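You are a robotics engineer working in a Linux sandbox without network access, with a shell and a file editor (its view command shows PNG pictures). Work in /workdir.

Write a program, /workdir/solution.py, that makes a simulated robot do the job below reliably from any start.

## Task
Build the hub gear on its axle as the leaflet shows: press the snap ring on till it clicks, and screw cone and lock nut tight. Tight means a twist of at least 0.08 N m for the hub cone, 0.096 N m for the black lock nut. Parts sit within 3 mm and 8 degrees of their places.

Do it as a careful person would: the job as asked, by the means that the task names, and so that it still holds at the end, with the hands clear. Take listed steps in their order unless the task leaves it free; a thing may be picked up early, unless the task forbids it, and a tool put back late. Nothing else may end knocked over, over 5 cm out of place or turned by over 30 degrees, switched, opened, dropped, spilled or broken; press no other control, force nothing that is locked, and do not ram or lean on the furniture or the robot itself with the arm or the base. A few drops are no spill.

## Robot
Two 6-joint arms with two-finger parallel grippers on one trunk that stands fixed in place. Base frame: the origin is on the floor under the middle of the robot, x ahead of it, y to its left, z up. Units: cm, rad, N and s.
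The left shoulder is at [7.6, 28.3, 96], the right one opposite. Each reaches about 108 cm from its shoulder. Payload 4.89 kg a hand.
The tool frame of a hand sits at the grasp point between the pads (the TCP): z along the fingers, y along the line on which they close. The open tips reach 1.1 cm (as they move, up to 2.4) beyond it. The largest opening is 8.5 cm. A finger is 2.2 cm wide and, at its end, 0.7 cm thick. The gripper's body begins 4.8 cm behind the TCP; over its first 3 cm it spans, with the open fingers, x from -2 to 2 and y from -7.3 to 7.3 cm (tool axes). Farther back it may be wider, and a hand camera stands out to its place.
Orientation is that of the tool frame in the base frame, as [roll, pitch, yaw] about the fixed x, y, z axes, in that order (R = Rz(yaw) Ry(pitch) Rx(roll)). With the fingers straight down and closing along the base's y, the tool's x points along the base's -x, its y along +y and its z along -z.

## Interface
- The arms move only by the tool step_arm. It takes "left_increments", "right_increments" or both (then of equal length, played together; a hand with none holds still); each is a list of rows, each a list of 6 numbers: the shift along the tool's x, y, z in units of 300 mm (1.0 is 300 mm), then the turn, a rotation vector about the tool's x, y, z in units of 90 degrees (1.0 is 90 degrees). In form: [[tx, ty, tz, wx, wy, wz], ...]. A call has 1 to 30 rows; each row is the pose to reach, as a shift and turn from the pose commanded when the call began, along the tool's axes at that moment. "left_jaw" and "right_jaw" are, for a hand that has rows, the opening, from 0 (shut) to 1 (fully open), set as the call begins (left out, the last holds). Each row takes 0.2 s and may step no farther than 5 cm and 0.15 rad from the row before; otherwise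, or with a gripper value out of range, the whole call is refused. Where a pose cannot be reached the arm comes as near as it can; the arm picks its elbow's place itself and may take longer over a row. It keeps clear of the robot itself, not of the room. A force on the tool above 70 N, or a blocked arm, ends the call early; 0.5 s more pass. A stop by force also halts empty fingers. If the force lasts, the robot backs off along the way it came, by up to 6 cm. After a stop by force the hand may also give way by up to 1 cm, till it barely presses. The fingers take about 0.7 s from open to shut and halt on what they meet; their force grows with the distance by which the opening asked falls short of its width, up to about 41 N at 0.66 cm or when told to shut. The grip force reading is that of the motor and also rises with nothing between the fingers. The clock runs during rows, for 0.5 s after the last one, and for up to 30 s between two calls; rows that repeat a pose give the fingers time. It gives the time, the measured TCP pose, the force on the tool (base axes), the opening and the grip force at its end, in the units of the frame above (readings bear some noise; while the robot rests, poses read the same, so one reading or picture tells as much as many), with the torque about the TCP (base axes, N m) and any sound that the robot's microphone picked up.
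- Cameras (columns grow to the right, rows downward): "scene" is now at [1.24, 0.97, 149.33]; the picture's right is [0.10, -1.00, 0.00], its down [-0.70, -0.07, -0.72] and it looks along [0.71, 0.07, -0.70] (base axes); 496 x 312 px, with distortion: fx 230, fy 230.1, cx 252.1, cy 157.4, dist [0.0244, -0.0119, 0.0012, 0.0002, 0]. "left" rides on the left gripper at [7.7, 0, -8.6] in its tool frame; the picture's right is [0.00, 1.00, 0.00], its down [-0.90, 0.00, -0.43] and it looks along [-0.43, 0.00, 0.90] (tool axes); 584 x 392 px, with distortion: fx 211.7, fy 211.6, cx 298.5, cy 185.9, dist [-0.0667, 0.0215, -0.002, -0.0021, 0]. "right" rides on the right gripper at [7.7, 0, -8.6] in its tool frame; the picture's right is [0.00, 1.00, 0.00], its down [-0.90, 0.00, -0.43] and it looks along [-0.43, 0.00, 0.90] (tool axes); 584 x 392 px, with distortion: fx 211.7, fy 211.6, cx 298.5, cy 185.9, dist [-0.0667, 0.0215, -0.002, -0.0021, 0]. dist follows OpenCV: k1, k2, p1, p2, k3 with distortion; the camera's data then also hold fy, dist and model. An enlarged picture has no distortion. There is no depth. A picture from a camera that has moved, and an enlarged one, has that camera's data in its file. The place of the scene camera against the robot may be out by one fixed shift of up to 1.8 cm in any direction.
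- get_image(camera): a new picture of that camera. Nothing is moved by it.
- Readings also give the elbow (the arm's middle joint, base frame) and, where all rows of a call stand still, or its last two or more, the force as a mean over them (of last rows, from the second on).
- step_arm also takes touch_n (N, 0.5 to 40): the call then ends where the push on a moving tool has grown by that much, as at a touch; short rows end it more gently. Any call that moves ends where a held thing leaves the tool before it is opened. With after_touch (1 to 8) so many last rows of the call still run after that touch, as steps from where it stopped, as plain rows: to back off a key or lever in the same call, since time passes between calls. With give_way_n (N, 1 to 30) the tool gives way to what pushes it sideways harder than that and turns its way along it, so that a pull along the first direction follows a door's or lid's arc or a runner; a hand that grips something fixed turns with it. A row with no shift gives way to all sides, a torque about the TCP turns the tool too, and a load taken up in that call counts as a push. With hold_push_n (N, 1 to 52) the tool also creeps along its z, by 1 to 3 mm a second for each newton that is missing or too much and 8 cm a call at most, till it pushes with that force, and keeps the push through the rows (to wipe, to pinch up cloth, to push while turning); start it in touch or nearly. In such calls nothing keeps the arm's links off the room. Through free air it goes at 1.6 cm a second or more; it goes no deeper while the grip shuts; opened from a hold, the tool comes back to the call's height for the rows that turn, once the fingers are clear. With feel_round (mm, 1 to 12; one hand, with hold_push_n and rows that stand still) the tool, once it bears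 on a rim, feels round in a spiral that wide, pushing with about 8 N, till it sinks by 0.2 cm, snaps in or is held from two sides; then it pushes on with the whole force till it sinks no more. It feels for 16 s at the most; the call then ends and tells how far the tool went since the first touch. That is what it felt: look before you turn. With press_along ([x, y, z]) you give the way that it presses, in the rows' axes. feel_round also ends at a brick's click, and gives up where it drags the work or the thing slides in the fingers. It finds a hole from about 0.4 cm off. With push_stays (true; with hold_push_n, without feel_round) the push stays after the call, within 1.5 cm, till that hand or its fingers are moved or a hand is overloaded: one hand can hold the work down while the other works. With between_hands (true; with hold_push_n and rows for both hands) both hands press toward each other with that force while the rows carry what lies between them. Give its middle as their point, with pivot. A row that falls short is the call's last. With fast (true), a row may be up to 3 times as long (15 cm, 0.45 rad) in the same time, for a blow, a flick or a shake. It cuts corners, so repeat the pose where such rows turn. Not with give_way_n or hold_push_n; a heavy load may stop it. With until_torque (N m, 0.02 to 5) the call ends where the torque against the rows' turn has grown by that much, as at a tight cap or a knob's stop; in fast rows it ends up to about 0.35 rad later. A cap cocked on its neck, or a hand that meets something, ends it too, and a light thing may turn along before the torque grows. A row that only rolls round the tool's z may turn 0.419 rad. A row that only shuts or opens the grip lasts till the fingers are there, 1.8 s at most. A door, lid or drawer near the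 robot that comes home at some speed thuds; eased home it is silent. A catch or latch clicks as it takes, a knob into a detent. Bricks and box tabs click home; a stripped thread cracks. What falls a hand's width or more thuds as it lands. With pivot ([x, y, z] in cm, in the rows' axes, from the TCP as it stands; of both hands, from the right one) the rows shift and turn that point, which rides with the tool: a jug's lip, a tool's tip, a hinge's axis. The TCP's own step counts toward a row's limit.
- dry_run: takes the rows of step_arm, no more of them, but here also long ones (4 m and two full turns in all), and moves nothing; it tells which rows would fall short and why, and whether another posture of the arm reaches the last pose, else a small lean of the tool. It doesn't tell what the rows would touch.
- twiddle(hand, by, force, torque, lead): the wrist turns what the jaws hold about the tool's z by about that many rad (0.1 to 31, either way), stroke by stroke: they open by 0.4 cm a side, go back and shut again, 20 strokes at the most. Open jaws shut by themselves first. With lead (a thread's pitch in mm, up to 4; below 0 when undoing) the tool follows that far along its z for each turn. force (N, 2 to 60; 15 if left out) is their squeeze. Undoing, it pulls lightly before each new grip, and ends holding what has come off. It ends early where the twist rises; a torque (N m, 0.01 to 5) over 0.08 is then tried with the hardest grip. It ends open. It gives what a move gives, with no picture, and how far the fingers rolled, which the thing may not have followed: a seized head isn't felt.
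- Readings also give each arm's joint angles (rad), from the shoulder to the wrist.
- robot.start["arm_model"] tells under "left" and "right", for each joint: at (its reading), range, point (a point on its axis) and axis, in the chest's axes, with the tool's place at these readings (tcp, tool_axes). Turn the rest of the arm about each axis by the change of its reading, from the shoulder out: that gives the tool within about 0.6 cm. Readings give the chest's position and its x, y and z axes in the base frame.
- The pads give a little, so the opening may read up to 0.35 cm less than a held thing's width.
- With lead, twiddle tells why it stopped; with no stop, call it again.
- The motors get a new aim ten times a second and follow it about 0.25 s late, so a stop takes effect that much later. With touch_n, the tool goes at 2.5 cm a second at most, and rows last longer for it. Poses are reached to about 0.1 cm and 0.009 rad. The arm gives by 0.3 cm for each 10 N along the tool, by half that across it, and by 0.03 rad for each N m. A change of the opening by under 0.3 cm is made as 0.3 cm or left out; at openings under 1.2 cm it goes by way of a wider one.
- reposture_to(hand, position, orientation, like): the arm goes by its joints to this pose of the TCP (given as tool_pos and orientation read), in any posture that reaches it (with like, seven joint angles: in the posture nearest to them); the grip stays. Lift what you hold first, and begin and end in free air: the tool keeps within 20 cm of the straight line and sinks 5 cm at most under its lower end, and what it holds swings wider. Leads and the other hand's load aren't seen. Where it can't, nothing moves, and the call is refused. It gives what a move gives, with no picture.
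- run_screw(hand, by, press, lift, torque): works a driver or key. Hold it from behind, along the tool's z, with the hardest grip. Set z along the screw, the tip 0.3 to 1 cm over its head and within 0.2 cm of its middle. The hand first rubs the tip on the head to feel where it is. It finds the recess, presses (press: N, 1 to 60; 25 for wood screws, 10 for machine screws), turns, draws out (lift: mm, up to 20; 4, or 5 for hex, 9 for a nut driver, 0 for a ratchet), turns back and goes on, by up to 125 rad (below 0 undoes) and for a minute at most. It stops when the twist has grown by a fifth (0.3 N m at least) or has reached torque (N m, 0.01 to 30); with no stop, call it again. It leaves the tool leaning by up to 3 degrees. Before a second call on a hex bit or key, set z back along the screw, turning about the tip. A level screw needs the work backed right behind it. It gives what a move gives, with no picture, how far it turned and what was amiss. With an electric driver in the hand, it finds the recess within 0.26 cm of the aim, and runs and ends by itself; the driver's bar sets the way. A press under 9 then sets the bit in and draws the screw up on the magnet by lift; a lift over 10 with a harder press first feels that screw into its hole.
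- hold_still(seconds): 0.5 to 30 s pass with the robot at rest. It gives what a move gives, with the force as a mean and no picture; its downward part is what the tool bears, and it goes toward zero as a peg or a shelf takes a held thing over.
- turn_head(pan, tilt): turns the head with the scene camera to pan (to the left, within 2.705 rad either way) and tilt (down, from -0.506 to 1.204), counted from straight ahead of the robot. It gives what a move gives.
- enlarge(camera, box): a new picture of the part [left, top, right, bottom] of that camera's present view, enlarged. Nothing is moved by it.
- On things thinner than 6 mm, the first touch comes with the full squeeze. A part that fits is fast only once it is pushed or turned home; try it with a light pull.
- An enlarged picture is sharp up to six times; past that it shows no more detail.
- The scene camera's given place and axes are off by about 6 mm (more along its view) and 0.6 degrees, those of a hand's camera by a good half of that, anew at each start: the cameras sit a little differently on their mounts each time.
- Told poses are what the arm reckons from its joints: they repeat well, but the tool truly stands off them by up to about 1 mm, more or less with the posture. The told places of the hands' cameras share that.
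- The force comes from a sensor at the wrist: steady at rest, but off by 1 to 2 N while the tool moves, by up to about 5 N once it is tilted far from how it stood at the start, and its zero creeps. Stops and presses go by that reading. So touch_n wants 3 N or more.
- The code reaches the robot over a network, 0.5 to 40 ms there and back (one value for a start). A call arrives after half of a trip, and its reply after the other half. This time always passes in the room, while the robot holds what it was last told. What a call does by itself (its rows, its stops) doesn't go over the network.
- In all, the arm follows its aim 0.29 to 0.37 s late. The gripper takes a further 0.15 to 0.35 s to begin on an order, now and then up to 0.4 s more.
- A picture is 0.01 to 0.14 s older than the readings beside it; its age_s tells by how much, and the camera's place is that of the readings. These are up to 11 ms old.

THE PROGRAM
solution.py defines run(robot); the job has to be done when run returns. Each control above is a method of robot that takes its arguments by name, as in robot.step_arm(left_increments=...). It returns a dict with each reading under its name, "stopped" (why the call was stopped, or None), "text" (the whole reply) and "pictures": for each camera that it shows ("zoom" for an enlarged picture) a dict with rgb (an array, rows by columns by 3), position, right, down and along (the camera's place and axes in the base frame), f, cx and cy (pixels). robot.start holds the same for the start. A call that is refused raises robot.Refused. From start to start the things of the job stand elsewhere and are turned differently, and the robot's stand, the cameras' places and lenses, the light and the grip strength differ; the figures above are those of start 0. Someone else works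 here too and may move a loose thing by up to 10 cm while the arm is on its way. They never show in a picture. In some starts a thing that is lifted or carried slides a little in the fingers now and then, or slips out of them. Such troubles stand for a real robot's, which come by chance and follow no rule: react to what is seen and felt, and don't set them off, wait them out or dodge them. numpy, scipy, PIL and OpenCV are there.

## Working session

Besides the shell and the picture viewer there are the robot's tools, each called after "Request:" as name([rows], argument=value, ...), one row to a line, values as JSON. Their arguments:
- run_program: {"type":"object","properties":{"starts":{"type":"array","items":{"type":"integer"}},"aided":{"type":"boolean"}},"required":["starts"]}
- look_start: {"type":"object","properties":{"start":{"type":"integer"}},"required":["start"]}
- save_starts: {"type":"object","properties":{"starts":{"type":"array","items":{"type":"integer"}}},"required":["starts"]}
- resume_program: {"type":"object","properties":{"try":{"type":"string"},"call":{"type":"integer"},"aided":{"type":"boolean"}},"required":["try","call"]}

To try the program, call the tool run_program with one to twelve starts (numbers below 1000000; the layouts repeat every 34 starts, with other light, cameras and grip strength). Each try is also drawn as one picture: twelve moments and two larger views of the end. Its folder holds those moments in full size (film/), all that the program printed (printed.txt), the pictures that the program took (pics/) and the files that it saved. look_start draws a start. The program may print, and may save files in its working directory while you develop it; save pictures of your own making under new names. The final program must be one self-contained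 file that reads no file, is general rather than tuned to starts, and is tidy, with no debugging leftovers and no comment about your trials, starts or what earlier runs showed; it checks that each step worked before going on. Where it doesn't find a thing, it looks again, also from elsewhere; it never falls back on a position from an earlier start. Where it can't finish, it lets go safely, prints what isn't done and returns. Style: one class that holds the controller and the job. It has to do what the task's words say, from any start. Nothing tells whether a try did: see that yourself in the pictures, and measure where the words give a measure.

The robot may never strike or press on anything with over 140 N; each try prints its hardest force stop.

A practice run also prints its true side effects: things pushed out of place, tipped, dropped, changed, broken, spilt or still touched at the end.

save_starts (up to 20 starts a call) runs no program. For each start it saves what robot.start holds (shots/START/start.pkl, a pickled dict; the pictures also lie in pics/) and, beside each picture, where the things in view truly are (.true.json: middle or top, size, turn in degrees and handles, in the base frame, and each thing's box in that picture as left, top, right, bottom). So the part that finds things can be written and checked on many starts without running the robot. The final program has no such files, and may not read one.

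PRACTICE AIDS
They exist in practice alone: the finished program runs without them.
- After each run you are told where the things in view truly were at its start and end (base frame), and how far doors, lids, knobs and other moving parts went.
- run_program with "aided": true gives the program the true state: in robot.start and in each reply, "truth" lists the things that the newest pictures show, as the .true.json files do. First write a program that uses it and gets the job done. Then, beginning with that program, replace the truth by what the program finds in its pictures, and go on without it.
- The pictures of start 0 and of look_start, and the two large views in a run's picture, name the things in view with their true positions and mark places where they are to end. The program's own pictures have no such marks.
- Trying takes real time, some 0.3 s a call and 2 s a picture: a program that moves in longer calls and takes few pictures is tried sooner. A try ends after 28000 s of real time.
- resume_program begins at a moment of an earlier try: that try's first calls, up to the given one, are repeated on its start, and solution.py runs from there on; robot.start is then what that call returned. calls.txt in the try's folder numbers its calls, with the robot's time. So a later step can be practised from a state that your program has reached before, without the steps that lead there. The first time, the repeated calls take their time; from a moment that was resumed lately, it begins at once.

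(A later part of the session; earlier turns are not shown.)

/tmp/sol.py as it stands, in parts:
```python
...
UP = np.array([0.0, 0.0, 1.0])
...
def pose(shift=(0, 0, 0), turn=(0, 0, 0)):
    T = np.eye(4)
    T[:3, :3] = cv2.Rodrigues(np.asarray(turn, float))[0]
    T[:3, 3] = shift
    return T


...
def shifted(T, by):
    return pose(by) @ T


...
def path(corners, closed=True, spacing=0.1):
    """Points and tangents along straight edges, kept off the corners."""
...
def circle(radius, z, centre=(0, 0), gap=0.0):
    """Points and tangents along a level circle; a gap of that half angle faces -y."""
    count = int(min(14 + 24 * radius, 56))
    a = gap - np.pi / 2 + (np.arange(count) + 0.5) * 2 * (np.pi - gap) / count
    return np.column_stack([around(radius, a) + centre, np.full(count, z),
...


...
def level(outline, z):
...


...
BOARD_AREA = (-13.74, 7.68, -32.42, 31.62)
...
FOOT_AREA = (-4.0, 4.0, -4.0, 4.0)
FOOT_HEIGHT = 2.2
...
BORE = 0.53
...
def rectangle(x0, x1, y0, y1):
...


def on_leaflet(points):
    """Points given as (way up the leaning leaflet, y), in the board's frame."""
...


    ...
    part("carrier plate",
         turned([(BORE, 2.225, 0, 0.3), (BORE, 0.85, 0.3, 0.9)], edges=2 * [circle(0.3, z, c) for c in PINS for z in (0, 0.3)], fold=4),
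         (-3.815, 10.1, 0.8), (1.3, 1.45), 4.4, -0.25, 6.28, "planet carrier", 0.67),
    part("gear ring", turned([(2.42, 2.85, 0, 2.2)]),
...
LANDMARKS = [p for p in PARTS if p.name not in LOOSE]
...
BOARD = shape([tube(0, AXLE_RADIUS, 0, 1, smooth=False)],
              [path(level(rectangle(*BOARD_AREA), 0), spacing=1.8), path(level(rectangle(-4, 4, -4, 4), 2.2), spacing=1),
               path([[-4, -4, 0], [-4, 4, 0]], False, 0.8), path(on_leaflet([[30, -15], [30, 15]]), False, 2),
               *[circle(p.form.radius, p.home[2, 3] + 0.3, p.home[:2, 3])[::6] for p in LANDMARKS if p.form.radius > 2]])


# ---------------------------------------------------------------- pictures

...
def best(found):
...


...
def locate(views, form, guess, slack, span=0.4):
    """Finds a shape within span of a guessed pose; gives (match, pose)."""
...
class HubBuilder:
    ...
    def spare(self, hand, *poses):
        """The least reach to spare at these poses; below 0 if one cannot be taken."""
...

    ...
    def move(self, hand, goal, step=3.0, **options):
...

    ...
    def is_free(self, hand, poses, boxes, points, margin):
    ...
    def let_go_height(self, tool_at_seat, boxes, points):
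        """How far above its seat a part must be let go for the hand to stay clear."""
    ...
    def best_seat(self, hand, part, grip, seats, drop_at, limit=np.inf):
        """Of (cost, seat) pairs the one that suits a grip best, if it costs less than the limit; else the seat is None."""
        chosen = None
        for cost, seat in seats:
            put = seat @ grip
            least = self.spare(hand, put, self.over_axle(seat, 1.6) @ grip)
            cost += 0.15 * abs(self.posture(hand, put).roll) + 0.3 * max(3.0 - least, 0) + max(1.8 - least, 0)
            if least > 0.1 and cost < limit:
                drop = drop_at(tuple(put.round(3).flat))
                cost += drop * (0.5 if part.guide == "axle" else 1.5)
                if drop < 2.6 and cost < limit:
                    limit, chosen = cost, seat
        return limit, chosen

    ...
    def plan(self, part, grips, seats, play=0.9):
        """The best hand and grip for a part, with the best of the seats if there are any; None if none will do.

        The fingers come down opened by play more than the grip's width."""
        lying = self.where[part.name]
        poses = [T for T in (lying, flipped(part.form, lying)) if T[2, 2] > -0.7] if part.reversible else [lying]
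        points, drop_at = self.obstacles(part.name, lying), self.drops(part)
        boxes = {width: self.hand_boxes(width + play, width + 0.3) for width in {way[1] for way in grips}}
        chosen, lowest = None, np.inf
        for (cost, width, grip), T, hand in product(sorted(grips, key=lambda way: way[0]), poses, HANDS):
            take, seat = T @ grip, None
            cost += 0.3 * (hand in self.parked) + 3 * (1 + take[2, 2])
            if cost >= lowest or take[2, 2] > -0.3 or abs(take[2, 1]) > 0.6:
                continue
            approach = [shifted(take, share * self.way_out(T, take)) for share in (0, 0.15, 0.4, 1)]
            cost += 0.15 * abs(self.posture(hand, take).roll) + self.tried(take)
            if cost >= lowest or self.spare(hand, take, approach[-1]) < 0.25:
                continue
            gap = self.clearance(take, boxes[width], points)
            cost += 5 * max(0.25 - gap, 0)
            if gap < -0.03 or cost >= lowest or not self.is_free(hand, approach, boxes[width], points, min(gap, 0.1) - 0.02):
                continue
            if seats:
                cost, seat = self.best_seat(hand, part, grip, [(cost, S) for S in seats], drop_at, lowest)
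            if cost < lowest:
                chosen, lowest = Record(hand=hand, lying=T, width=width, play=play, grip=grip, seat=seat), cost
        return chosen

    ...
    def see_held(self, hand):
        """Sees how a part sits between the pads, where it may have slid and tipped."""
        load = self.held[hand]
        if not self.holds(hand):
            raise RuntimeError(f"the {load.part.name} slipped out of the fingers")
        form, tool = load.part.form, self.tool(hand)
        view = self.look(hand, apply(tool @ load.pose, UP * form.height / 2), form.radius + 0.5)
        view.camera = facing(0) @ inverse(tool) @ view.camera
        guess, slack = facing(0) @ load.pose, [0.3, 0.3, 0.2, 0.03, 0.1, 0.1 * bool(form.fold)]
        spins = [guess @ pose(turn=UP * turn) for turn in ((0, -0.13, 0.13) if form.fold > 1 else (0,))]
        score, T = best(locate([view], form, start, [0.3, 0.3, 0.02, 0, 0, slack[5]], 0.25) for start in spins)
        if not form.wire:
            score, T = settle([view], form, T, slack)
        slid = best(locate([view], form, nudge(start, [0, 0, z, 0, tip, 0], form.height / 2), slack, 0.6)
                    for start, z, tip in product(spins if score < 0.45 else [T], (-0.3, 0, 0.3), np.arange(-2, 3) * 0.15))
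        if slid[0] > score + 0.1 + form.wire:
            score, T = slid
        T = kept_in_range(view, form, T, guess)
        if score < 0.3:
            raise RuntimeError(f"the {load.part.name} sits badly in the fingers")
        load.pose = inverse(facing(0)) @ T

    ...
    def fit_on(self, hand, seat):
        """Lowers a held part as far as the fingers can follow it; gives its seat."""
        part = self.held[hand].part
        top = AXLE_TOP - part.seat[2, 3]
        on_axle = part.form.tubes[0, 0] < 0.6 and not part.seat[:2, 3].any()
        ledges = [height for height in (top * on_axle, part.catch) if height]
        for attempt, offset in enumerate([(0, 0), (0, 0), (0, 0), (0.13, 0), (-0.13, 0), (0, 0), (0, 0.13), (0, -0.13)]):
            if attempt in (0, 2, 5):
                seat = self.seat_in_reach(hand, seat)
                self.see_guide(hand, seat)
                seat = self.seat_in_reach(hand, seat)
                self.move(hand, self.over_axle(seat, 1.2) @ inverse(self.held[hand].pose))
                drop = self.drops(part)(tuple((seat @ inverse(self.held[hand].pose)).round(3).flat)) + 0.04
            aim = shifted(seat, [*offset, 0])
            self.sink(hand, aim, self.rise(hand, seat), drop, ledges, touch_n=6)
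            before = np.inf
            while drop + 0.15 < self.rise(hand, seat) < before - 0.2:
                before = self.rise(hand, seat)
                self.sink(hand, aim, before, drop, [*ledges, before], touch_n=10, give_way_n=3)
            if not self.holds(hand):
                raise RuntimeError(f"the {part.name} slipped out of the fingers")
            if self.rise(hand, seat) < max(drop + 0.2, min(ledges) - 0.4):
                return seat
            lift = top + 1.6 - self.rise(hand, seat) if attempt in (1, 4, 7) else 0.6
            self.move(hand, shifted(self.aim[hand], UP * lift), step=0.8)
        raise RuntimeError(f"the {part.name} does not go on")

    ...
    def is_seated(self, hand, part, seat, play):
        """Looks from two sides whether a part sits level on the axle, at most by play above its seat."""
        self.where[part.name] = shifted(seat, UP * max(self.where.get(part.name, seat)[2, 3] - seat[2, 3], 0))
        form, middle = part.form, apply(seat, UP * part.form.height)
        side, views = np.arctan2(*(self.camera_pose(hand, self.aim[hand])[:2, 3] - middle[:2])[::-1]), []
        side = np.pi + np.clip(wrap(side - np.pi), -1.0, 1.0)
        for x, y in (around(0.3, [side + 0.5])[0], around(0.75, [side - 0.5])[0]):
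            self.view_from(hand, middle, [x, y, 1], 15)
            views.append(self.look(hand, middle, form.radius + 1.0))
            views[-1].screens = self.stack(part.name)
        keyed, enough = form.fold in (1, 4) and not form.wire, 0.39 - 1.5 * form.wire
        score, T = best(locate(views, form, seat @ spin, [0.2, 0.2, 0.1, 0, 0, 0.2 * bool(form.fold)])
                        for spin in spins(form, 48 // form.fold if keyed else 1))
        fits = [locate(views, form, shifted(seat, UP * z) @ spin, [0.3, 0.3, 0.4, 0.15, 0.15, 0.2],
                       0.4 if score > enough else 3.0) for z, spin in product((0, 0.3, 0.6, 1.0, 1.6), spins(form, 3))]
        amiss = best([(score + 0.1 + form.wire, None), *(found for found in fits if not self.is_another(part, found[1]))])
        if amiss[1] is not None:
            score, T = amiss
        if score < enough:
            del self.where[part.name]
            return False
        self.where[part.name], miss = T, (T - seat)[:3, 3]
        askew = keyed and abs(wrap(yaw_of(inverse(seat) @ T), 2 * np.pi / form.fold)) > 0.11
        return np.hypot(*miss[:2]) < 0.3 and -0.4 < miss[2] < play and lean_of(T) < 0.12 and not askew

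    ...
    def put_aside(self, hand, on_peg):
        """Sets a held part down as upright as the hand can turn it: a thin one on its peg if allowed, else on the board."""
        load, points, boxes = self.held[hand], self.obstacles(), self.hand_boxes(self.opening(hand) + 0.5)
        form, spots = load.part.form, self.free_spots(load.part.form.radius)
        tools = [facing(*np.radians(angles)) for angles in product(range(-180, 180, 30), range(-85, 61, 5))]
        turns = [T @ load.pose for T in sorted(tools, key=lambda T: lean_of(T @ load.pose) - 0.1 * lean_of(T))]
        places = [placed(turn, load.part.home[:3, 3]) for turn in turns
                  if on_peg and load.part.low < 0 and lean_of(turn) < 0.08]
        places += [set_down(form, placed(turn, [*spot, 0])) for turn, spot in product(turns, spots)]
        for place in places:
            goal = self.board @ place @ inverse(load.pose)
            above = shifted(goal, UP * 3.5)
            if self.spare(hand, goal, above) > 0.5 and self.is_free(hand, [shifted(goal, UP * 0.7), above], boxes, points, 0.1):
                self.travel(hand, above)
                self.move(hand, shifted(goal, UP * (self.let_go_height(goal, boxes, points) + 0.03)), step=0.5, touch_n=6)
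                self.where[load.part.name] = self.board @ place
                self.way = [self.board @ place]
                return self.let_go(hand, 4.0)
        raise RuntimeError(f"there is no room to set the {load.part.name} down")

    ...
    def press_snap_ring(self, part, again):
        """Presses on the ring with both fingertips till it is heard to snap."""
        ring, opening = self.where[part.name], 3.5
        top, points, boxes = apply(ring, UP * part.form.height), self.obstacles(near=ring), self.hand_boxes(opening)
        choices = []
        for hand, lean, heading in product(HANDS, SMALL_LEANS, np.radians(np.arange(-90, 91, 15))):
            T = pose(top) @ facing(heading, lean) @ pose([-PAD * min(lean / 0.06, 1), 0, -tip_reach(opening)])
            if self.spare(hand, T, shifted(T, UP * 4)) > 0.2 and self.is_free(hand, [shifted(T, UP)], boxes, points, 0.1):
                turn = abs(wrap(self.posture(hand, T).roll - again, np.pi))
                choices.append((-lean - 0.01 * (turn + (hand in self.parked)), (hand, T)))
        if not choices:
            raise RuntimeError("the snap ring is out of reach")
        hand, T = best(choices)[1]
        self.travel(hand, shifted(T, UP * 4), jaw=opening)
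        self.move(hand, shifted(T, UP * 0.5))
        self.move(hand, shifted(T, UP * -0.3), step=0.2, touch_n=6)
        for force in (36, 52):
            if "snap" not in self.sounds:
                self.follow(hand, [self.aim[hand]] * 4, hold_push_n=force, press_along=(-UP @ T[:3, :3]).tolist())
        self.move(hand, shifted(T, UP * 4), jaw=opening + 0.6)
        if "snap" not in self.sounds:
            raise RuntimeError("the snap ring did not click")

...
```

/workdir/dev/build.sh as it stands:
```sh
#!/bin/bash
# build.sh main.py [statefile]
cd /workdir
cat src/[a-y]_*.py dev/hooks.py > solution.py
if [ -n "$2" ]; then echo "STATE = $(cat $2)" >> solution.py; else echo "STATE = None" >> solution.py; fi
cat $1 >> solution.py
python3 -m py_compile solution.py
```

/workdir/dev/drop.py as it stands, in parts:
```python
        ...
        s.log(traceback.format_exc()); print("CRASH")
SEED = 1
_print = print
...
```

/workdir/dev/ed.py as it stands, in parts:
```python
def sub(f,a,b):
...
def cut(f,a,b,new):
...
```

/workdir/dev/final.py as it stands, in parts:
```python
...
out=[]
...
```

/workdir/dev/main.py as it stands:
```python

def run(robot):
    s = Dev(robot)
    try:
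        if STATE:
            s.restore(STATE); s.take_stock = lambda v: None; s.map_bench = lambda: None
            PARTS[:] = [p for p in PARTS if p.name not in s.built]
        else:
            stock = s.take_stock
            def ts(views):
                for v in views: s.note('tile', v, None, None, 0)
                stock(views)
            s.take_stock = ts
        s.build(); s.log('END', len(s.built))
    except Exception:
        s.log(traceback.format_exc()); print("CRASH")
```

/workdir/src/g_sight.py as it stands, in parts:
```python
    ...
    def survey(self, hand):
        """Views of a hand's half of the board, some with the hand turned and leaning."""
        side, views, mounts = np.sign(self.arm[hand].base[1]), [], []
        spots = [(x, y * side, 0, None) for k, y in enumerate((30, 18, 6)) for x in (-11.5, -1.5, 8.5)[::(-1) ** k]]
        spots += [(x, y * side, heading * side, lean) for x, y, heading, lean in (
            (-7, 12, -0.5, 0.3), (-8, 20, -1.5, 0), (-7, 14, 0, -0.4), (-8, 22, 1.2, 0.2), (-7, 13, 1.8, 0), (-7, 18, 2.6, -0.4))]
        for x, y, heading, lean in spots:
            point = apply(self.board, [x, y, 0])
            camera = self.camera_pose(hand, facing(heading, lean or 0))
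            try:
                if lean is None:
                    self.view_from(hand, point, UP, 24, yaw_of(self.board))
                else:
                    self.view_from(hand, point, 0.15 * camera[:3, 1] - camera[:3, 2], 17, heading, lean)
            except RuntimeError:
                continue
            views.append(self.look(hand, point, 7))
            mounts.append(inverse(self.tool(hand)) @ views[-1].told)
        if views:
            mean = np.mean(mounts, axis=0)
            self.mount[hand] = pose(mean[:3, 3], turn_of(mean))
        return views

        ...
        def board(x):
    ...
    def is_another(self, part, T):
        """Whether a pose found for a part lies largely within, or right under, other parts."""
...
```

```bash
cd /workdir; python3 - <<'E'
exec(open('dev/ed.py').read())
sub('src/c_kit.py',"(BORE, 0.85, 0.3, 0.9)], edges=2 *","(BORE, 0.85, 0.3, 0.9)],\n                edges=2 *")
cut('src/c_kit.py',"              [path(level(rectangle(*BOARD_AREA), 0), spacing=1.8)",None,"""              [path(level(rectangle(*BOARD_AREA), 0), spacing=1.8),
               path(level(rectangle(*FOOT_AREA), FOOT_HEIGHT), spacing=1),
               path([[-4, -4, 0], [-4, 4, 0]], False, 0.8), path(on_leaflet([[30, -15], [30, 15]]), False, 2),
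               *[circle(p.form.radius, p.home[2, 3] + 0.3, p.home[:2, 3])[::6]
                 for p in LANDMARKS if p.form.radius > 2]])
""")
sub('src/g_sight.py',"(-7, 14, 0, -0.4), (-8, 22, 1.2, 0.2)","(-7, 14, 0, -0.4),\n            (-8, 22, 1.2, 0.2)")
sub('src/h_job.py','''"""Of (cost, seat) pairs the one that suits a grip best, if it costs less than the limit; else the seat is None."""''','''"""Of (cost, seat) pairs the one that suits a grip best; the seat is None if none costs under the limit."""''')
sub('src/h_job.py',"""            if gap < -0.03 or cost >= lowest or not self.is_free(hand, approach, boxes[width], points, min(gap, 0.1) - 0.02):
""","""            if (gap < -0.03 or cost >= lowest
                    or not self.is_free(hand, approach, boxes[width], points, min(gap, 0.1) - 0.02)):
""")
sub('src/h_job.py',"""        spins = [guess @ pose(turn=UP * turn) for turn in ((0, -0.13, 0.13) if form.fold > 1 else (0,))]
        score, T = best(locate([view], form, start, [0.3, 0.3, 0.02, 0, 0, slack[5]], 0.25) for start in spins)
""","""        starts = [guess @ pose(turn=UP * turn) for turn in ((0, -0.13, 0.13) if form.fold > 1 else (0,))]
        score, T = best(locate([view], form, start, [0.3, 0.3, 0.02, 0, 0, slack[5]], 0.25) for start in starts)
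""")
sub('src/h_job.py',"""                    for start, z, tip in product(spins if score < 0.45 else [T], (-0.3, 0, 0.3), np.arange(-2, 3) * 0.15))
""","""                    for start in (starts if score < 0.45 else [T])
                    for z, tip in product((-0.3, 0, 0.3), np.arange(-2, 3) * 0.15))
""")
sub('src/h_job.py',"""        for attempt, offset in enumerate([(0, 0), (0, 0), (0, 0), (0.13, 0), (-0.13, 0), (0, 0), (0, 0.13), (0, -0.13)]):
""","""        offsets = (0, 0), (0, 0), (0, 0), (0.13, 0), (-0.13, 0), (0, 0), (0, 0.13), (0, -0.13)
        for attempt, offset in enumerate(offsets):
""")
sub('src/h_job.py',"""        amiss = best([(score + 0.1 + form.wire, None), *(found for found in fits if not self.is_another(part, found[1]))])
""","""        amiss = best([(score + 0.1 + form.wire, None), *(pair for pair in fits if not self.is_another(part, pair[1]))])
""")
sub('src/h_job.py','''"""Sets a held part down as upright as the hand can turn it: a thin one on its peg if allowed, else on the board."""''','''"""Sets a held part down as upright as it can: a thin one on its peg if allowed, else on the board."""''')
sub('src/h_job.py',"""            above = shifted(goal, UP * 3.5)
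            if self.spare(hand, goal, above) > 0.5 and self.is_free(hand, [shifted(goal, UP * 0.7), above], boxes, points, 0.1):
""","""            near, above = shifted(goal, UP * 0.7), shifted(goal, UP * 3.5)
            if self.spare(hand, goal, above) > 0.5 and self.is_free(hand, [near, above], boxes, points, 0.1):
""")
sub('src/h_job.py',"""                self.move(hand, shifted(goal, UP * (self.let_go_height(goal, boxes, points) + 0.03)), step=0.5, touch_n=6)
""","""                drop = self.let_go_height(goal, boxes, points) + 0.03
                self.move(hand, shifted(goal, UP * drop), step=0.5, touch_n=6)
""")
sub('src/h_job.py',"""            if self.spare(hand, T, shifted(T, UP * 4)) > 0.2 and self.is_free(hand, [shifted(T, UP)], boxes, points, 0.1):
""","""            if (self.spare(hand, T, shifted(T, UP * 4)) > 0.2
                    and self.is_free(hand, [shifted(T, UP)], boxes, points, 0.1)):
""")
E
python3 dev/final.py /tmp/sol.py; ls runs | sed 's/_.*//' | uniq -c; du -sh runs; df -h /workdir | tail -1
```

```text
1852 lines
      1 003
      1 004
      1 005
      1 006
      1 007
      1 008
      1 009
      1 010
      1 011
      1 012
     10 013
      1 014
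     10 015
      5 016
     12 017
     10 018
      4 019
      3 020
     12 021
      5 022
5.1G	runs
/dev/vda        252G  6.6G   75G   9% /
```

```bash
cd /workdir; ls runs | grep -E "^(018|021)" | tr '\n' ' '; sed -i 's/^SEED = 1/SEED = 2/' dev/drop.py; dev/build.sh dev/drop.py
```

```text
018_start0 018_start10 018_start12 018_start14 018_start16 018_start17 018_start19 018_start2 018_start6 018_start8 021_start1 021_start11 021_start13 021_start14 021_start15 021_start18 021_start3 021_start4 021_start5 021_start6 021_start7 021_start9 
```

Request:
run_program(starts=[34,36,40,42,44,45,46,48,50,51,52,53], aided=true)

```text
start 34: the program ran to its end; ended at 2303 s after 947 calls; force stops 0; side effects: none; picture: runs/023_start34/film.png
truly, at the start (base frame, cm): planet carrier middle [75.9, 4.6, 76.6], turned 98.0 degrees; sun gear middle [89.8, 19.4, 76.1], turned -90.0 degrees; planet gear middle [75.5, 10.4, 76.1], turned -90.0 degrees; planet gear middle [75.5, 15.4, 76.1], turned -90.0 degrees; planet gear middle [75.4, 20.4, 76.1], turned -90.0 degrees; planet gear middle [75.4, 25.4, 76.1], turned -90.0 degrees; carrier plate middle [81.9, 12.4, 76.4], turned -90.0 degrees; gear ring middle [83.7, 31.7, 76.3], turned 12.0 degrees; clutch middle [82.4, 19.7, 76.2], turned -90.0 degrees; clutch spring middle [69.8, 27.9, 74.7], turned 31.0 degrees; spring collar middle [78.1, 30.7, 76.2], turned -90.0 degrees; ball ring middle [89.0, -8.1, 75.9], turned -90.0 degrees; ball cage middle [89.3, -16.9, 76.3], turned -90.0 degrees; driver middle [95.3, -28.6, 75.7], turned 64.0 degrees; hub sprocket middle [78.8, -9.3, 76.1], turned -90.0 degrees; lock washer middle [74.4, -20.6, 76.2], turned -90.0 degrees
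truly, at the end (base frame, cm): planet carrier middle [85.7, 2.3, 80.8], turned 88.0 degrees; planet gear middle [84.6, 1.2, 81.0], turned -66.0 degrees; carrier plate middle [85.7, 2.3, 81.9], turned -92.0 degrees; gear ring middle [85.7, 2.2, 81.6], turned 2.0 degrees; clutch middle [85.7, 2.3, 82.8], turned 83.0 degrees; clutch spring middle [85.7, 2.3, 84.0], turned 19.0 degrees; spring collar middle [85.7, 2.3, 84.9], turned -126.0 degrees; ball ring middle [85.7, 2.2, 83.0], turned -90.0 degrees; ball cage middle [85.7, 2.2, 83.5], turned -150.0 degrees; driver middle [85.7, 2.3, 84.4], turned -99.0 degrees; hub sprocket middle [85.8, 2.3, 84.5], turned -67.0 degrees; lock washer middle [85.8, 2.3, 86.6], turned -75.0 degrees; snap ring middle [85.7, 2.3, 85.2], turned -90.0 degrees; hub cone middle [85.7, 2.3, 85.8], turned 151.0 degrees; black lock nut middle [85.7, 2.3, 87.1], turned -25.0 degrees; spinner middle [78.4, -40.6, 76.2], turned -90.0 degrees
The hub is built.

start 36: the program ran to its end; ended at 2220 s after 976 calls; force stops 1, the hardest at 70 N; side effects: none; picture: runs/023_start36/film.png
truly, at the start (base frame, cm): planet carrier middle [84.5, 21.7, 76.6], turned -81.0 degrees; sun gear middle [84.2, 28.0, 76.1], turned -81.0 degrees; planet gear middle [71.4, 16.8, 76.1], turned -81.0 degrees; planet gear middle [70.6, 21.7, 76.1], turned -81.0 degrees; planet gear middle [69.8, 26.7, 76.1], turned -81.0 degrees; planet gear middle [69.0, 31.6, 76.1], turned -81.0 degrees; carrier plate middle [77.4, 19.8, 76.4], turned -81.0 degrees; gear ring middle [85.3, 40.0, 76.3], turned -38.0 degrees; clutch middle [76.8, 27.1, 76.2], turned -81.0 degrees; clutch spring middle [78.7, 31.1, 75.9], turned -143.0 degrees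; spring collar middle [70.8, 37.3, 76.2], turned -81.0 degrees; ball ring middle [87.6, 0.7, 75.9], turned -81.0 degrees; ball cage middle [89.3, -8.0, 76.3], turned -81.0 degrees; driver middle [96.3, -14.4, 75.7], turned -107.0 degrees; hub sprocket middle [77.7, -2.1, 76.1], turned -81.0 degrees; lock washer middle [75.2, -14.0, 76.2], turned -81.0 degrees
truly, at the end (base frame, cm): planet carrier middle [82.7, 10.4, 80.8], turned -83.0 degrees; gear ring middle [82.7, 10.4, 81.6], turned -51.0 degrees; ball ring middle [82.8, 10.4, 83.0], turned -65.0 degrees; driver middle [82.8, 10.5, 84.4], turned -33.0 degrees; hub sprocket middle [82.8, 10.4, 84.5], turned -13.0 degrees; lock washer middle [76.7, -10.7, 75.3], turned -44.0 degrees; snap ring middle [82.8, 10.5, 85.2], turned -81.0 degrees; hub cone middle [82.8, 10.4, 85.8], turned 104.0 degrees; black lock nut middle [77.1, -19.5, 76.1], turned -81.0 degrees; cog middle [84.3, -39.9, 76.2], turned -81.0 degrees; spinner middle [82.2, -33.1, 76.2], turned -81.0 degrees
Stopped: the lock washer could not be fitted

start 40: the program ran to its end; ended at 2340 s after 983 calls; force stops 0; side effects: none; picture: runs/023_start40/film.png
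truly, at the start (base frame, cm): planet carrier middle [93.1, 27.2, 76.6], turned -85.0 degrees; sun gear middle [93.2, 33.5, 76.1], turned -85.0 degrees; planet gear middle [79.7, 23.3, 76.1], turned -85.0 degrees; planet gear middle [79.2, 28.2, 76.1], turned -85.0 degrees; planet gear middle [78.8, 33.2, 76.1], turned -85.0 degrees; planet gear middle [78.3, 38.2, 76.1], turned -85.0 degrees; carrier plate middle [85.9, 25.8, 76.4], turned -85.0 degrees; gear ring middle [91.0, 42.4, 76.3], turned -85.0 degrees; clutch middle [85.8, 33.2, 76.2], turned -85.0 degrees; spring collar middle [80.5, 43.7, 76.2], turned -85.0 degrees; ball ring middle [94.7, 6.1, 75.9], turned -85.0 degrees; ball cage middle [95.8, -2.7, 76.3], turned -85.0 degrees; driver middle [100.2, -12.7, 76.3], turned -135.0 degrees; hub sprocket middle [84.7, 3.9, 76.1], turned -85.0 degrees; lock washer middle [81.3, -7.7, 76.2], turned -85.0 degrees; snap ring middle [87.3, -5.2, 76.2], turned -85.0 degrees
truly, at the end (base frame, cm): planet carrier middle [90.6, 16.1, 80.8], turned -87.0 degrees; gear ring middle [90.6, 15.9, 81.6], turned -98.0 degrees; ball ring middle [90.6, 16.0, 83.0], turned -121.0 degrees; driver middle [90.7, 16.1, 84.4], turned 21.0 degrees; hub sprocket middle [90.7, 16.1, 84.5], turned -62.0 degrees; lock washer middle [90.6, 16.1, 86.6], turned -72.0 degrees; snap ring middle [90.7, 16.1, 85.2], turned -84.0 degrees; hub cone middle [90.6, 16.1, 85.9], turned 44.0 degrees; black lock nut middle [90.6, 16.1, 87.1], turned -18.0 degrees
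The hub is built.

start 42: the program ran to its end; ended at 2020 s after 825 calls; force stops 0; side effects: none; picture: runs/023_start42/film.png
truly, at the start (base frame, cm): planet carrier middle [87.8, -6.0, 76.6], turned -98.0 degrees; sun gear middle [89.3, 0.2, 76.1], turned -98.0 degrees; planet gear middle [73.8, -6.7, 76.1], turned -98.0 degrees; planet gear middle [74.5, -1.8, 76.1], turned -98.0 degrees; planet gear middle [75.2, 3.2, 76.1], turned -98.0 degrees; planet gear middle [75.9, 8.1, 76.1], turned -98.0 degrees; carrier plate middle [80.4, -5.7, 76.4], turned -98.0 degrees; gear ring middle [95.2, 8.8, 76.0], turned -107.0 degrees; clutch middle [82.0, 1.5, 76.2], turned -98.0 degrees; clutch spring middle [87.7, 6.3, 75.9], turned -104.0 degrees; spring collar middle [79.3, 13.0, 76.2], turned -98.0 degrees; ball ring middle [70.5, -15.7, 75.9], turned 76.0 degrees; ball cage middle [83.6, -35.7, 76.3], turned -98.0 degrees; driver middle [89.2, -48.1, 75.2], turned 30.0 degrees; hub sprocket middle [74.2, -26.7, 76.1], turned -98.0 degrees; lock washer middle [68.3, -37.3, 76.2], turned -98.0 degrees
truly, at the end (base frame, cm): planet carrier middle [82.8, -16.2, 80.8], turned -96.0 degrees; planet gear middle [84.0, -15.2, 81.0], turned -96.0 degrees; planet gear middle [81.8, -14.9, 81.0], turned -164.0 degrees; planet gear middle [83.8, -17.4, 81.0], turned -7.0 degrees; carrier plate middle [82.8, -16.2, 81.9], turned 174.0 degrees; gear ring middle [82.8, -16.1, 81.6], turned -140.0 degrees; clutch middle [82.8, -16.2, 82.8], turned -96.0 degrees; ball ring middle [82.8, -16.0, 83.0], turned 76.0 degrees; ball cage middle [82.8, -16.1, 83.5], turned -79.0 degrees; driver middle [82.8, -16.2, 84.4], turned 45.0 degrees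; hub sprocket middle [82.8, -16.2, 84.5], turned -53.0 degrees; lock washer middle [82.8, -16.1, 86.6], turned -82.0 degrees; snap ring middle [82.8, -16.2, 85.2], turned -98.0 degrees; hub cone middle [82.8, -16.2, 85.9], turned 29.0 degrees; black lock nut middle [82.8, -16.2, 87.1], turned -88.0 degrees; spinner middle [69.3, -57.6, 76.2], turned -98.0 degrees
The hub is built.

start 44: the program ran to its end; ended at 2089 s after 893 calls; force stops 0; side effects: none; picture: runs/023_start44/film.png
truly, at the start (base frame, cm): planet carrier middle [87.8, 20.7, 76.6], turned -85.0 degrees; sun gear middle [87.9, 27.1, 76.1], turned -85.0 degrees; planet gear middle [74.3, 16.9, 76.1], turned -85.0 degrees; planet gear middle [73.9, 21.8, 76.1], turned -85.0 degrees; planet gear middle [73.5, 26.8, 76.1], turned -85.0 degrees; planet gear middle [73.0, 31.8, 76.1], turned -85.0 degrees; carrier plate middle [80.5, 19.4, 76.4], turned -85.0 degrees; gear ring middle [92.5, 37.5, 75.8], turned -157.0 degrees; clutch middle [80.5, 26.7, 76.2], turned -85.0 degrees; clutch spring middle [72.2, 41.4, 74.7], turned 103.0 degrees; spring collar middle [75.3, 37.3, 76.2], turned -85.0 degrees; ball ring middle [99.6, -19.5, 74.7], turned -165.0 degrees; ball cage middle [90.4, -9.1, 76.3], turned -85.0 degrees; driver middle [90.8, -17.5, 76.3], turned -85.0 degrees; hub sprocket middle [79.2, -2.5, 76.1], turned -85.0 degrees; lock washer middle [75.8, -14.1, 76.2], turned -85.0 degrees
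truly, at the end (base frame, cm): planet carrier middle [85.2, 9.6, 80.8], turned -88.0 degrees; gear ring middle [85.3, 9.7, 81.6], turned -143.0 degrees; ball ring middle [85.3, 9.7, 83.0], turned -95.0 degrees; driver middle [85.2, 9.7, 84.4], turned -81.0 degrees; hub sprocket middle [85.2, 9.7, 84.5], turned -62.0 degrees; lock washer middle [72.3, -12.9, 74.1], turned -164.0 degrees; snap ring middle [85.2, 9.7, 85.2], turned -85.0 degrees; hub cone middle [85.2, 9.7, 85.8], turned 99.0 degrees; black lock nut middle [77.3, -19.7, 76.1], turned -85.0 degrees; cog middle [83.1, -40.6, 76.2], turned -85.0 degrees; spinner middle [81.5, -33.7, 76.2], turned -85.0 degrees; striker ring middle [84.0, -57.6, 76.2], turned -85.0 degrees
Stopped: the lock washer could not be fitted

start 45: the program ran to its end; ended at 2296 s after 965 calls; force stops 0; side effects: hg spring on the floor; picture: runs/023_start45/film.png
truly, at the start (base frame, cm): planet carrier middle [81.1, 3.1, 76.6], turned -95.0 degrees; sun gear middle [82.3, 9.3, 76.1], turned -95.0 degrees; planet gear middle [67.2, 1.6, 76.1], turned -95.0 degrees; planet gear middle [67.6, 6.6, 76.1], turned -95.0 degrees; planet gear middle [68.1, 11.6, 76.1], turned -95.0 degrees; planet gear middle [68.5, 16.5, 76.1], turned -95.0 degrees; carrier plate middle [73.7, 3.0, 76.4], turned -95.0 degrees; gear ring middle [81.8, 18.4, 76.3], turned -95.0 degrees; clutch middle [75.0, 10.2, 76.2], turned -95.0 degrees; clutch spring middle [74.9, 25.4, 74.7], turned 24.0 degrees; spring collar middle [71.7, 21.6, 76.2], turned -95.0 degrees; ball ring middle [66.4, -10.0, 75.9], turned 171.0 degrees; ball cage middle [78.4, -26.8, 76.3], turned -95.0 degrees; driver middle [80.4, -37.5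, 76.3], turned -83.0 degrees; hub sprocket middle [68.6, -18.3, 76.1], turned -95.0 degrees; lock washer middle [63.2, -29.2, 76.2], turned -95.0 degrees
truly, at the end (base frame, cm): planet carrier middle [76.6, -7.4, 80.8], turned -96.0 degrees; planet gear middle [77.9, -6.4, 81.0], turned -51.0 degrees; planet gear middle [75.6, -6.1, 81.0], turned -119.0 degrees; planet gear middle [75.4, -8.3, 81.0], turned -29.0 degrees; planet gear middle [77.6, -8.6, 81.0], turned -161.0 degrees; carrier plate middle [76.7, -7.4, 81.9], turned -97.0 degrees; gear ring middle [84.0, -4.1, 76.3], turned -85.0 degrees; clutch middle [76.6, -7.4, 82.8], turned -96.0 degrees; spring collar middle [71.7, 21.6, 76.2], turned 123.0 degrees; ball ring middle [66.8, -10.9, 75.9], turned -33.0 degrees; ball cage middle [78.4, -26.8, 76.3], turned -95.0 degrees; driver middle [80.4, -37.5, 76.3], turned -83.0 degrees; hub sprocket middle [68.6, -18.3, 76.1], turned -95.0 degrees; lock washer middle [63.2, -29.2, 76.2], turned -95.0 degrees; snap ring middle [69.6, -27.7, 76.2], turned -95.0 degrees; hub cone middle [61.0, -17.7, 75.0], turned -28.0 degrees
Stopped: the clutch spring could not be fitted

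start 46: the program ran to its end; ended at 1985 s after 832 calls; force stops 0; side effects: none; picture: runs/023_start46/film.png
truly, at the start (base frame, cm): planet carrier middle [81.0, -4.0, 76.6], turned -103.0 degrees; sun gear middle [83.1, 2.0, 76.1], turned -103.0 degrees; planet gear middle [67.0, -3.4, 76.1], turned -103.0 degrees; planet gear middle [68.1, 1.4, 76.1], turned -103.0 degrees; planet gear middle [69.3, 6.3, 76.1], turned -103.0 degrees; planet gear middle [70.4, 11.2, 76.1], turned -103.0 degrees; carrier plate middle [73.7, -3.0, 76.4], turned -103.0 degrees; gear ring middle [93.2, 12.6, 75.1], turned -74.0 degrees; clutch middle [75.9, 4.0, 76.2], turned -103.0 degrees; clutch spring middle [73.0, 20.1, 74.7], turned -144.0 degrees; spring collar middle [74.3, 15.7, 76.2], turned -103.0 degrees; ball ring middle [75.8, -24.5, 75.9], turned -103.0 degrees; ball cage middle [74.1, -33.2, 76.3], turned -103.0 degrees; driver middle [76.5, -45.4, 75.9], turned -97.0 degrees; hub sprocket middle [65.6, -23.4, 76.1], turned -103.0 degrees; lock washer middle [58.7, -33.3, 76.2], turned -103.0 degrees
truly, at the end (base frame, cm): planet carrier middle [75.1, -13.7, 80.8], turned -105.0 degrees; carrier plate middle [75.1, -13.7, 81.9], turned -105.0 degrees; gear ring middle [75.1, -13.6, 81.6], turned 81.0 degrees; clutch middle [75.1, -13.6, 82.8], turned -104.0 degrees; clutch spring middle [75.1, -13.6, 84.0], turned 113.0 degrees; spring collar middle [75.1, -13.7, 84.9], turned 161.0 degrees; ball ring middle [75.1, -13.6, 83.0], turned -88.0 degrees; ball cage middle [75.1, -13.6, 83.5], turned -163.0 degrees; driver middle [75.1, -13.6, 84.4], turned -50.0 degrees; hub sprocket middle [75.1, -13.6, 84.5], turned -81.0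 degrees; lock washer middle [75.1, -13.6, 86.6], turned -74.0 degrees; snap ring middle [75.1, -13.6, 85.2], turned -103.0 degrees; hub cone middle [75.1, -13.7, 85.9], turned 144.0 degrees; black lock nut middle [75.1, -13.7, 87.1], turned -99.0 degrees; spinner middle [57.9, -53.7, 76.2], turned -103.0 degrees; cog middle [57.3, -60.7, 76.2], turned -103.0 degrees
The hub is built.

start 48: the program ran to its end; ended at 2413 s after 927 calls; force stops 0; side effects: none; picture: runs/023_start48/film.png
truly, at the start (base frame, cm): planet carrier middle [95.1, 24.5, 76.6], turned -84.0 degrees; sun gear middle [95.2, 30.8, 76.1], turned -84.0 degrees; planet gear middle [81.7, 20.5, 76.1], turned -84.0 degrees; planet gear middle [81.2, 25.4, 76.1], turned -84.0 degrees; planet gear middle [80.7, 30.4, 76.1], turned -84.0 degrees; planet gear middle [80.3, 35.4, 76.1], turned -84.0 degrees; carrier plate middle [87.9, 23.1, 76.4], turned -84.0 degrees; gear ring middle [100.3, 45.3, 75.1], turned 171.0 degrees; clutch middle [87.8, 30.4, 76.2], turned -84.0 degrees; clutch spring middle [78.6, 24.0, 75.9], turned 101.0 degrees; spring collar middle [82.4, 40.9, 76.2], turned -84.0 degrees; ball ring middle [81.0, 12.1, 75.9], turned 166.0 degrees; ball cage middle [98.1, -5.4, 76.3], turned -84.0 degrees; driver middle [106.5, -14.5, 75.2], turned 35.0 degrees; hub sprocket middle [86.9, 1.2, 76.1], turned -84.0 degrees; lock washer middle [83.6, -10.5, 76.2], turned -84.0 degrees
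truly, at the end (base frame, cm): planet carrier middle [92.6, 13.4, 80.8], turned -84.0 degrees; gear ring middle [92.5, 13.3, 81.6], turned 157.0 degrees; ball ring middle [92.6, 13.4, 83.0], turned 165.0 degrees; driver middle [92.7, 13.4, 84.4], turned -1.0 degrees; hub sprocket middle [92.7, 13.4, 84.5], turned 6.0 degrees; lock washer middle [92.6, 13.4, 86.6], turned -70.0 degrees; snap ring middle [92.7, 13.4, 85.2], turned -84.0 degrees; hub cone middle [92.7, 13.4, 85.8], turned -78.0 degrees; black lock nut middle [92.7, 13.4, 87.1], turned -77.0 degrees
The hub is built.

start 50: the program ran to its end; ended at 1988 s after 830 calls; force stops 0; side effects: none; picture: runs/023_start50/film.png
truly, at the start (base frame, cm): planet carrier middle [68.7, 14.8, 76.6], turned -24.0 degrees; sun gear middle [79.7, 32.2, 76.1], turned -80.0 degrees; planet gear middle [67.0, 20.9, 76.1], turned -80.0 degrees; planet gear middle [66.2, 25.8, 76.1], turned -80.0 degrees; planet gear middle [65.3, 30.7, 76.1], turned -80.0 degrees; planet gear middle [64.5, 35.7, 76.1], turned -80.0 degrees; carrier plate middle [73.0, 23.9, 76.4], turned -80.0 degrees; gear ring middle [79.9, 26.2, 76.3], turned -178.0 degrees; clutch middle [72.3, 31.2, 76.2], turned -80.0 degrees; clutch spring middle [62.3, 22.4, 74.7], turned -75.0 degrees; spring collar middle [66.2, 41.3, 76.2], turned -80.0 degrees; ball ring middle [83.4, 4.9, 75.9], turned -80.0 degrees; ball cage middle [85.2, -3.7, 76.3], turned -80.0 degrees; driver middle [86.3, -12.0, 76.3], turned -80.0 degrees; hub sprocket middle [73.5, 2.0, 76.1], turned -80.0 degrees; lock washer middle [71.1, -9.9, 76.2], turned -80.0 degrees
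truly, at the end (base frame, cm): planet carrier middle [78.5, 14.6, 80.8], turned 9.0 degrees; gear ring middle [78.5, 14.6, 81.6], turned -179.0 degrees; ball ring middle [78.6, 14.6, 83.0], turned 179.0 degrees; driver middle [78.5, 14.6, 84.4], turned -50.0 degrees; hub sprocket middle [78.5, 14.6, 84.5], turned -80.0 degrees; lock washer middle [78.5, 14.6, 86.6], turned -49.0 degrees; snap ring middle [78.5, 14.6, 85.2], turned -80.0 degrees; hub cone middle [78.5, 14.6, 85.9], turned 106.0 degrees; black lock nut middle [78.5, 14.6, 87.1], turned 47.0 degrees; cog middle [80.5, -35.6, 76.2], turned -80.0 degrees; spinner middle [78.4, -28.9, 76.2], turned -80.0 degrees; bell base middle [85.8, -43.4, 79.6], turned -80.0 degrees
The hub is built.

start 51: the program ran to its end; ended at 1950 s after 934 calls; force stops 0; side effects: none; picture: runs/023_start51/film.png
truly, at the start (base frame, cm): planet carrier middle [78.0, 28.9, 76.7], turned -129.0 degrees; sun gear middle [84.6, 19.8, 76.1], turned -86.0 degrees; planet gear middle [70.8, 9.9, 76.1], turned -86.0 degrees; planet gear middle [70.5, 14.9, 76.1], turned -86.0 degrees; planet gear middle [70.2, 19.9, 76.1], turned -86.0 degrees; planet gear middle [69.8, 24.9, 76.1], turned -86.0 degrees; carrier plate middle [77.0, 12.3, 76.4], turned -86.0 degrees; gear ring middle [88.1, 30.3, 76.1], turned -155.0 degrees; clutch middle [77.2, 19.7, 76.2], turned -86.0 degrees; clutch spring middle [68.1, 29.4, 75.9], turned 156.0 degrees; spring collar middle [72.2, 30.4, 76.2], turned -86.0 degrees; ball ring middle [95.2, -24.9, 74.7], turned -155.0 degrees; ball cage middle [86.1, -16.5, 76.3], turned -86.0 degrees; driver middle [82.1, -27.0, 76.3], turned 78.0 degrees; hub sprocket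 middle [75.2, -9.5, 76.1], turned -86.0 degrees; lock washer middle [71.5, -21.1, 76.2], turned -86.0 degrees
truly, at the end (base frame, cm): planet carrier middle [81.6, 2.6, 80.8], turned -175.0 degrees; gear ring middle [81.6, 2.5, 81.6], turned -171.0 degrees; ball ring middle [81.7, 2.6, 83.0], turned -170.0 degrees; ball cage middle [81.7, 2.6, 83.5], turned -68.0 degrees; driver middle [81.7, 2.7, 84.4], turned 104.0 degrees; hub sprocket middle [81.7, 2.7, 84.5], turned -86.0 degrees; lock washer middle [71.9, -18.2, 75.3], turned -176.0 degrees; snap ring middle [81.7, 2.7, 85.2], turned -86.0 degrees; hub cone middle [76.0, -30.2, 75.8], turned 68.0 degrees; black lock nut middle [72.9, -26.7, 76.1], turned -86.0 degrees; hub gear board middle [78.5, 1.9, 75.3], turned -86.0 degrees; axle stand middle [81.5, 2.5, 81.6], turned -86.0 degrees; spinner middle [76.6, -40.8, 76.2], turned -86.0 degrees; thumb lever middle [84.2, -40.1, 76.2], turned -86.0 degrees; cog middle [78.1, -47.7, 76.2], turned -86.0 degrees; leaflet middle [100.0, 3.2, 87.3], turned -86.0 degrees
Stopped: the snap ring could not be fitted

start 52: the program ran to its end; ended at 2147 s after 885 calls; force stops 0; side effects: none; picture: runs/023_start52/film.png
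truly, at the start (base frame, cm): planet carrier middle [64.3, 0.0, 76.6], turned -89.0 degrees; sun gear middle [83.6, 15.2, 76.1], turned -96.0 degrees; planet gear middle [68.3, 7.6, 76.1], turned -96.0 degrees; planet gear middle [68.8, 12.6, 76.1], turned -96.0 degrees; planet gear middle [69.3, 17.6, 76.1], turned -96.0 degrees; planet gear middle [69.8, 22.6, 76.1], turned -96.0 degrees; carrier plate middle [74.9, 9.0, 76.4], turned -96.0 degrees; gear ring middle [83.1, 24.3, 76.3], turned -96.0 degrees; clutch middle [76.2, 16.2, 76.2], turned -96.0 degrees; clutch spring middle [91.9, 25.2, 74.7], turned 171.0 degrees; spring collar middle [73.0, 27.6, 76.2], turned -96.0 degrees; ball ring middle [79.8, -12.1, 75.9], turned -96.0 degrees; ball cage middle [79.3, -20.9, 76.3], turned -96.0 degrees; driver middle [82.4, -30.1, 76.3], turned -16.0 degrees; hub sprocket middle [69.6, -12.3, 76.1], turned -96.0 degrees; lock washer middle [64.1, -23.1, 76.2], turned -96.0 degrees
truly, at the end (base frame, cm): planet carrier middle [77.7, -1.4, 80.8], turned -96.0 degrees; sun gear middle [77.7, -1.4, 81.0], turned -112.0 degrees; planet gear middle [78.9, -0.4, 81.0], turned -51.0 degrees; planet gear middle [76.7, -0.2, 81.0], turned -119.0 degrees; planet gear middle [76.5, -2.4, 81.0], turned -29.0 degrees; planet gear middle [78.7, -2.6, 81.0], turned -141.0 degrees; carrier plate middle [77.7, -1.4, 81.9], turned -6.0 degrees; gear ring middle [77.7, -1.4, 81.6], turned -110.0 degrees; clutch middle [77.7, -1.4, 82.8], turned -96.0 degrees; clutch spring middle [77.7, -1.4, 84.0], turned 156.0 degrees; spring collar middle [77.7, -1.4, 84.9], turned -111.0 degrees; ball ring middle [77.8, -1.4, 83.0], turned 41.0 degrees; ball cage middle [77.8, -1.4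, 83.5], turned -90.0 degrees; driver middle [77.8, -1.4, 84.4], turned -1.0 degrees; hub sprocket middle [77.8, -1.4, 84.5], turned -70.0 degrees; lock washer middle [77.8, -1.4, 86.6], turned -91.0 degrees
The hub is built.

start 53: the program ran to its end; ended at 4343 s after 1840 calls; force stops 0; side effects: hg lock on the floor; picture: runs/023_start53/film.png
truly, at the start (base frame, cm): planet carrier middle [87.6, 39.4, 75.4], turned 136.0 degrees; sun gear middle [81.0, 26.9, 76.1], turned -85.0 degrees; planet gear middle [67.3, 16.7, 76.1], turned -85.0 degrees; planet gear middle [66.9, 21.7, 76.1], turned -85.0 degrees; planet gear middle [66.5, 26.7, 76.1], turned -85.0 degrees; planet gear middle [66.1, 31.7, 76.1], turned -85.0 degrees; carrier plate middle [73.6, 19.2, 76.4], turned -85.0 degrees; gear ring middle [78.9, 35.7, 76.3], turned -85.0 degrees; clutch middle [73.6, 26.6, 76.2], turned -85.0 degrees; clutch spring middle [67.5, 9.2, 75.9], turned -173.0 degrees; spring collar middle [68.4, 37.2, 76.2], turned -85.0 degrees; ball ring middle [82.2, -0.6, 75.9], turned -85.0 degrees; ball cage middle [83.2, -9.4, 76.3], turned -85.0 degrees; driver middle [90.9, -16.2, 75.2], turned 146.0 degrees; hub sprocket middle [72.1, -2.6, 76.1], turned -85.0 degrees; lock washer middle [68.6, -14.3, 76.2], turned -85.0 degrees
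truly, at the end (base frame, cm): planet carrier middle [78.2, 9.5, 80.8], turned 95.0 degrees; gear ring middle [78.2, 9.5, 81.6], turned -104.0 degrees; ball ring middle [78.2, 9.5, 83.0], turned -71.0 degrees; driver middle [78.2, 9.5, 84.4], turned 161.0 degrees; hub sprocket middle [78.2, 9.5, 84.5], turned -85.0 degrees; lock washer middle [78.2, 9.5, 86.6], turned -71.0 degrees; snap ring middle [78.2, 9.5, 85.2], turned -85.0 degrees; hub cone middle [78.2, 9.5, 85.8], turned -146.0 degrees; cog middle [75.7, -40.8, 76.2], turned -85.0 degrees; spinner middle [74.1, -33.9, 76.2], turned -85.0 degrees; striker ring middle [76.5, -57.8, 76.2], turned -85.0 degrees; bell base middle [80.2, -48.9, 79.6], turned -85.0 degrees; bicycle bell board middle [79.8, -49.0, 75.2], turned -85.0 degrees; lever spring middle [83.1, -40.2, 76.2], turned -85.0 degrees; thumb lever middle [81.6, -33.0, 76.2], turned -85.0 degrees
Stopped: the lock nut could not be fitted
```

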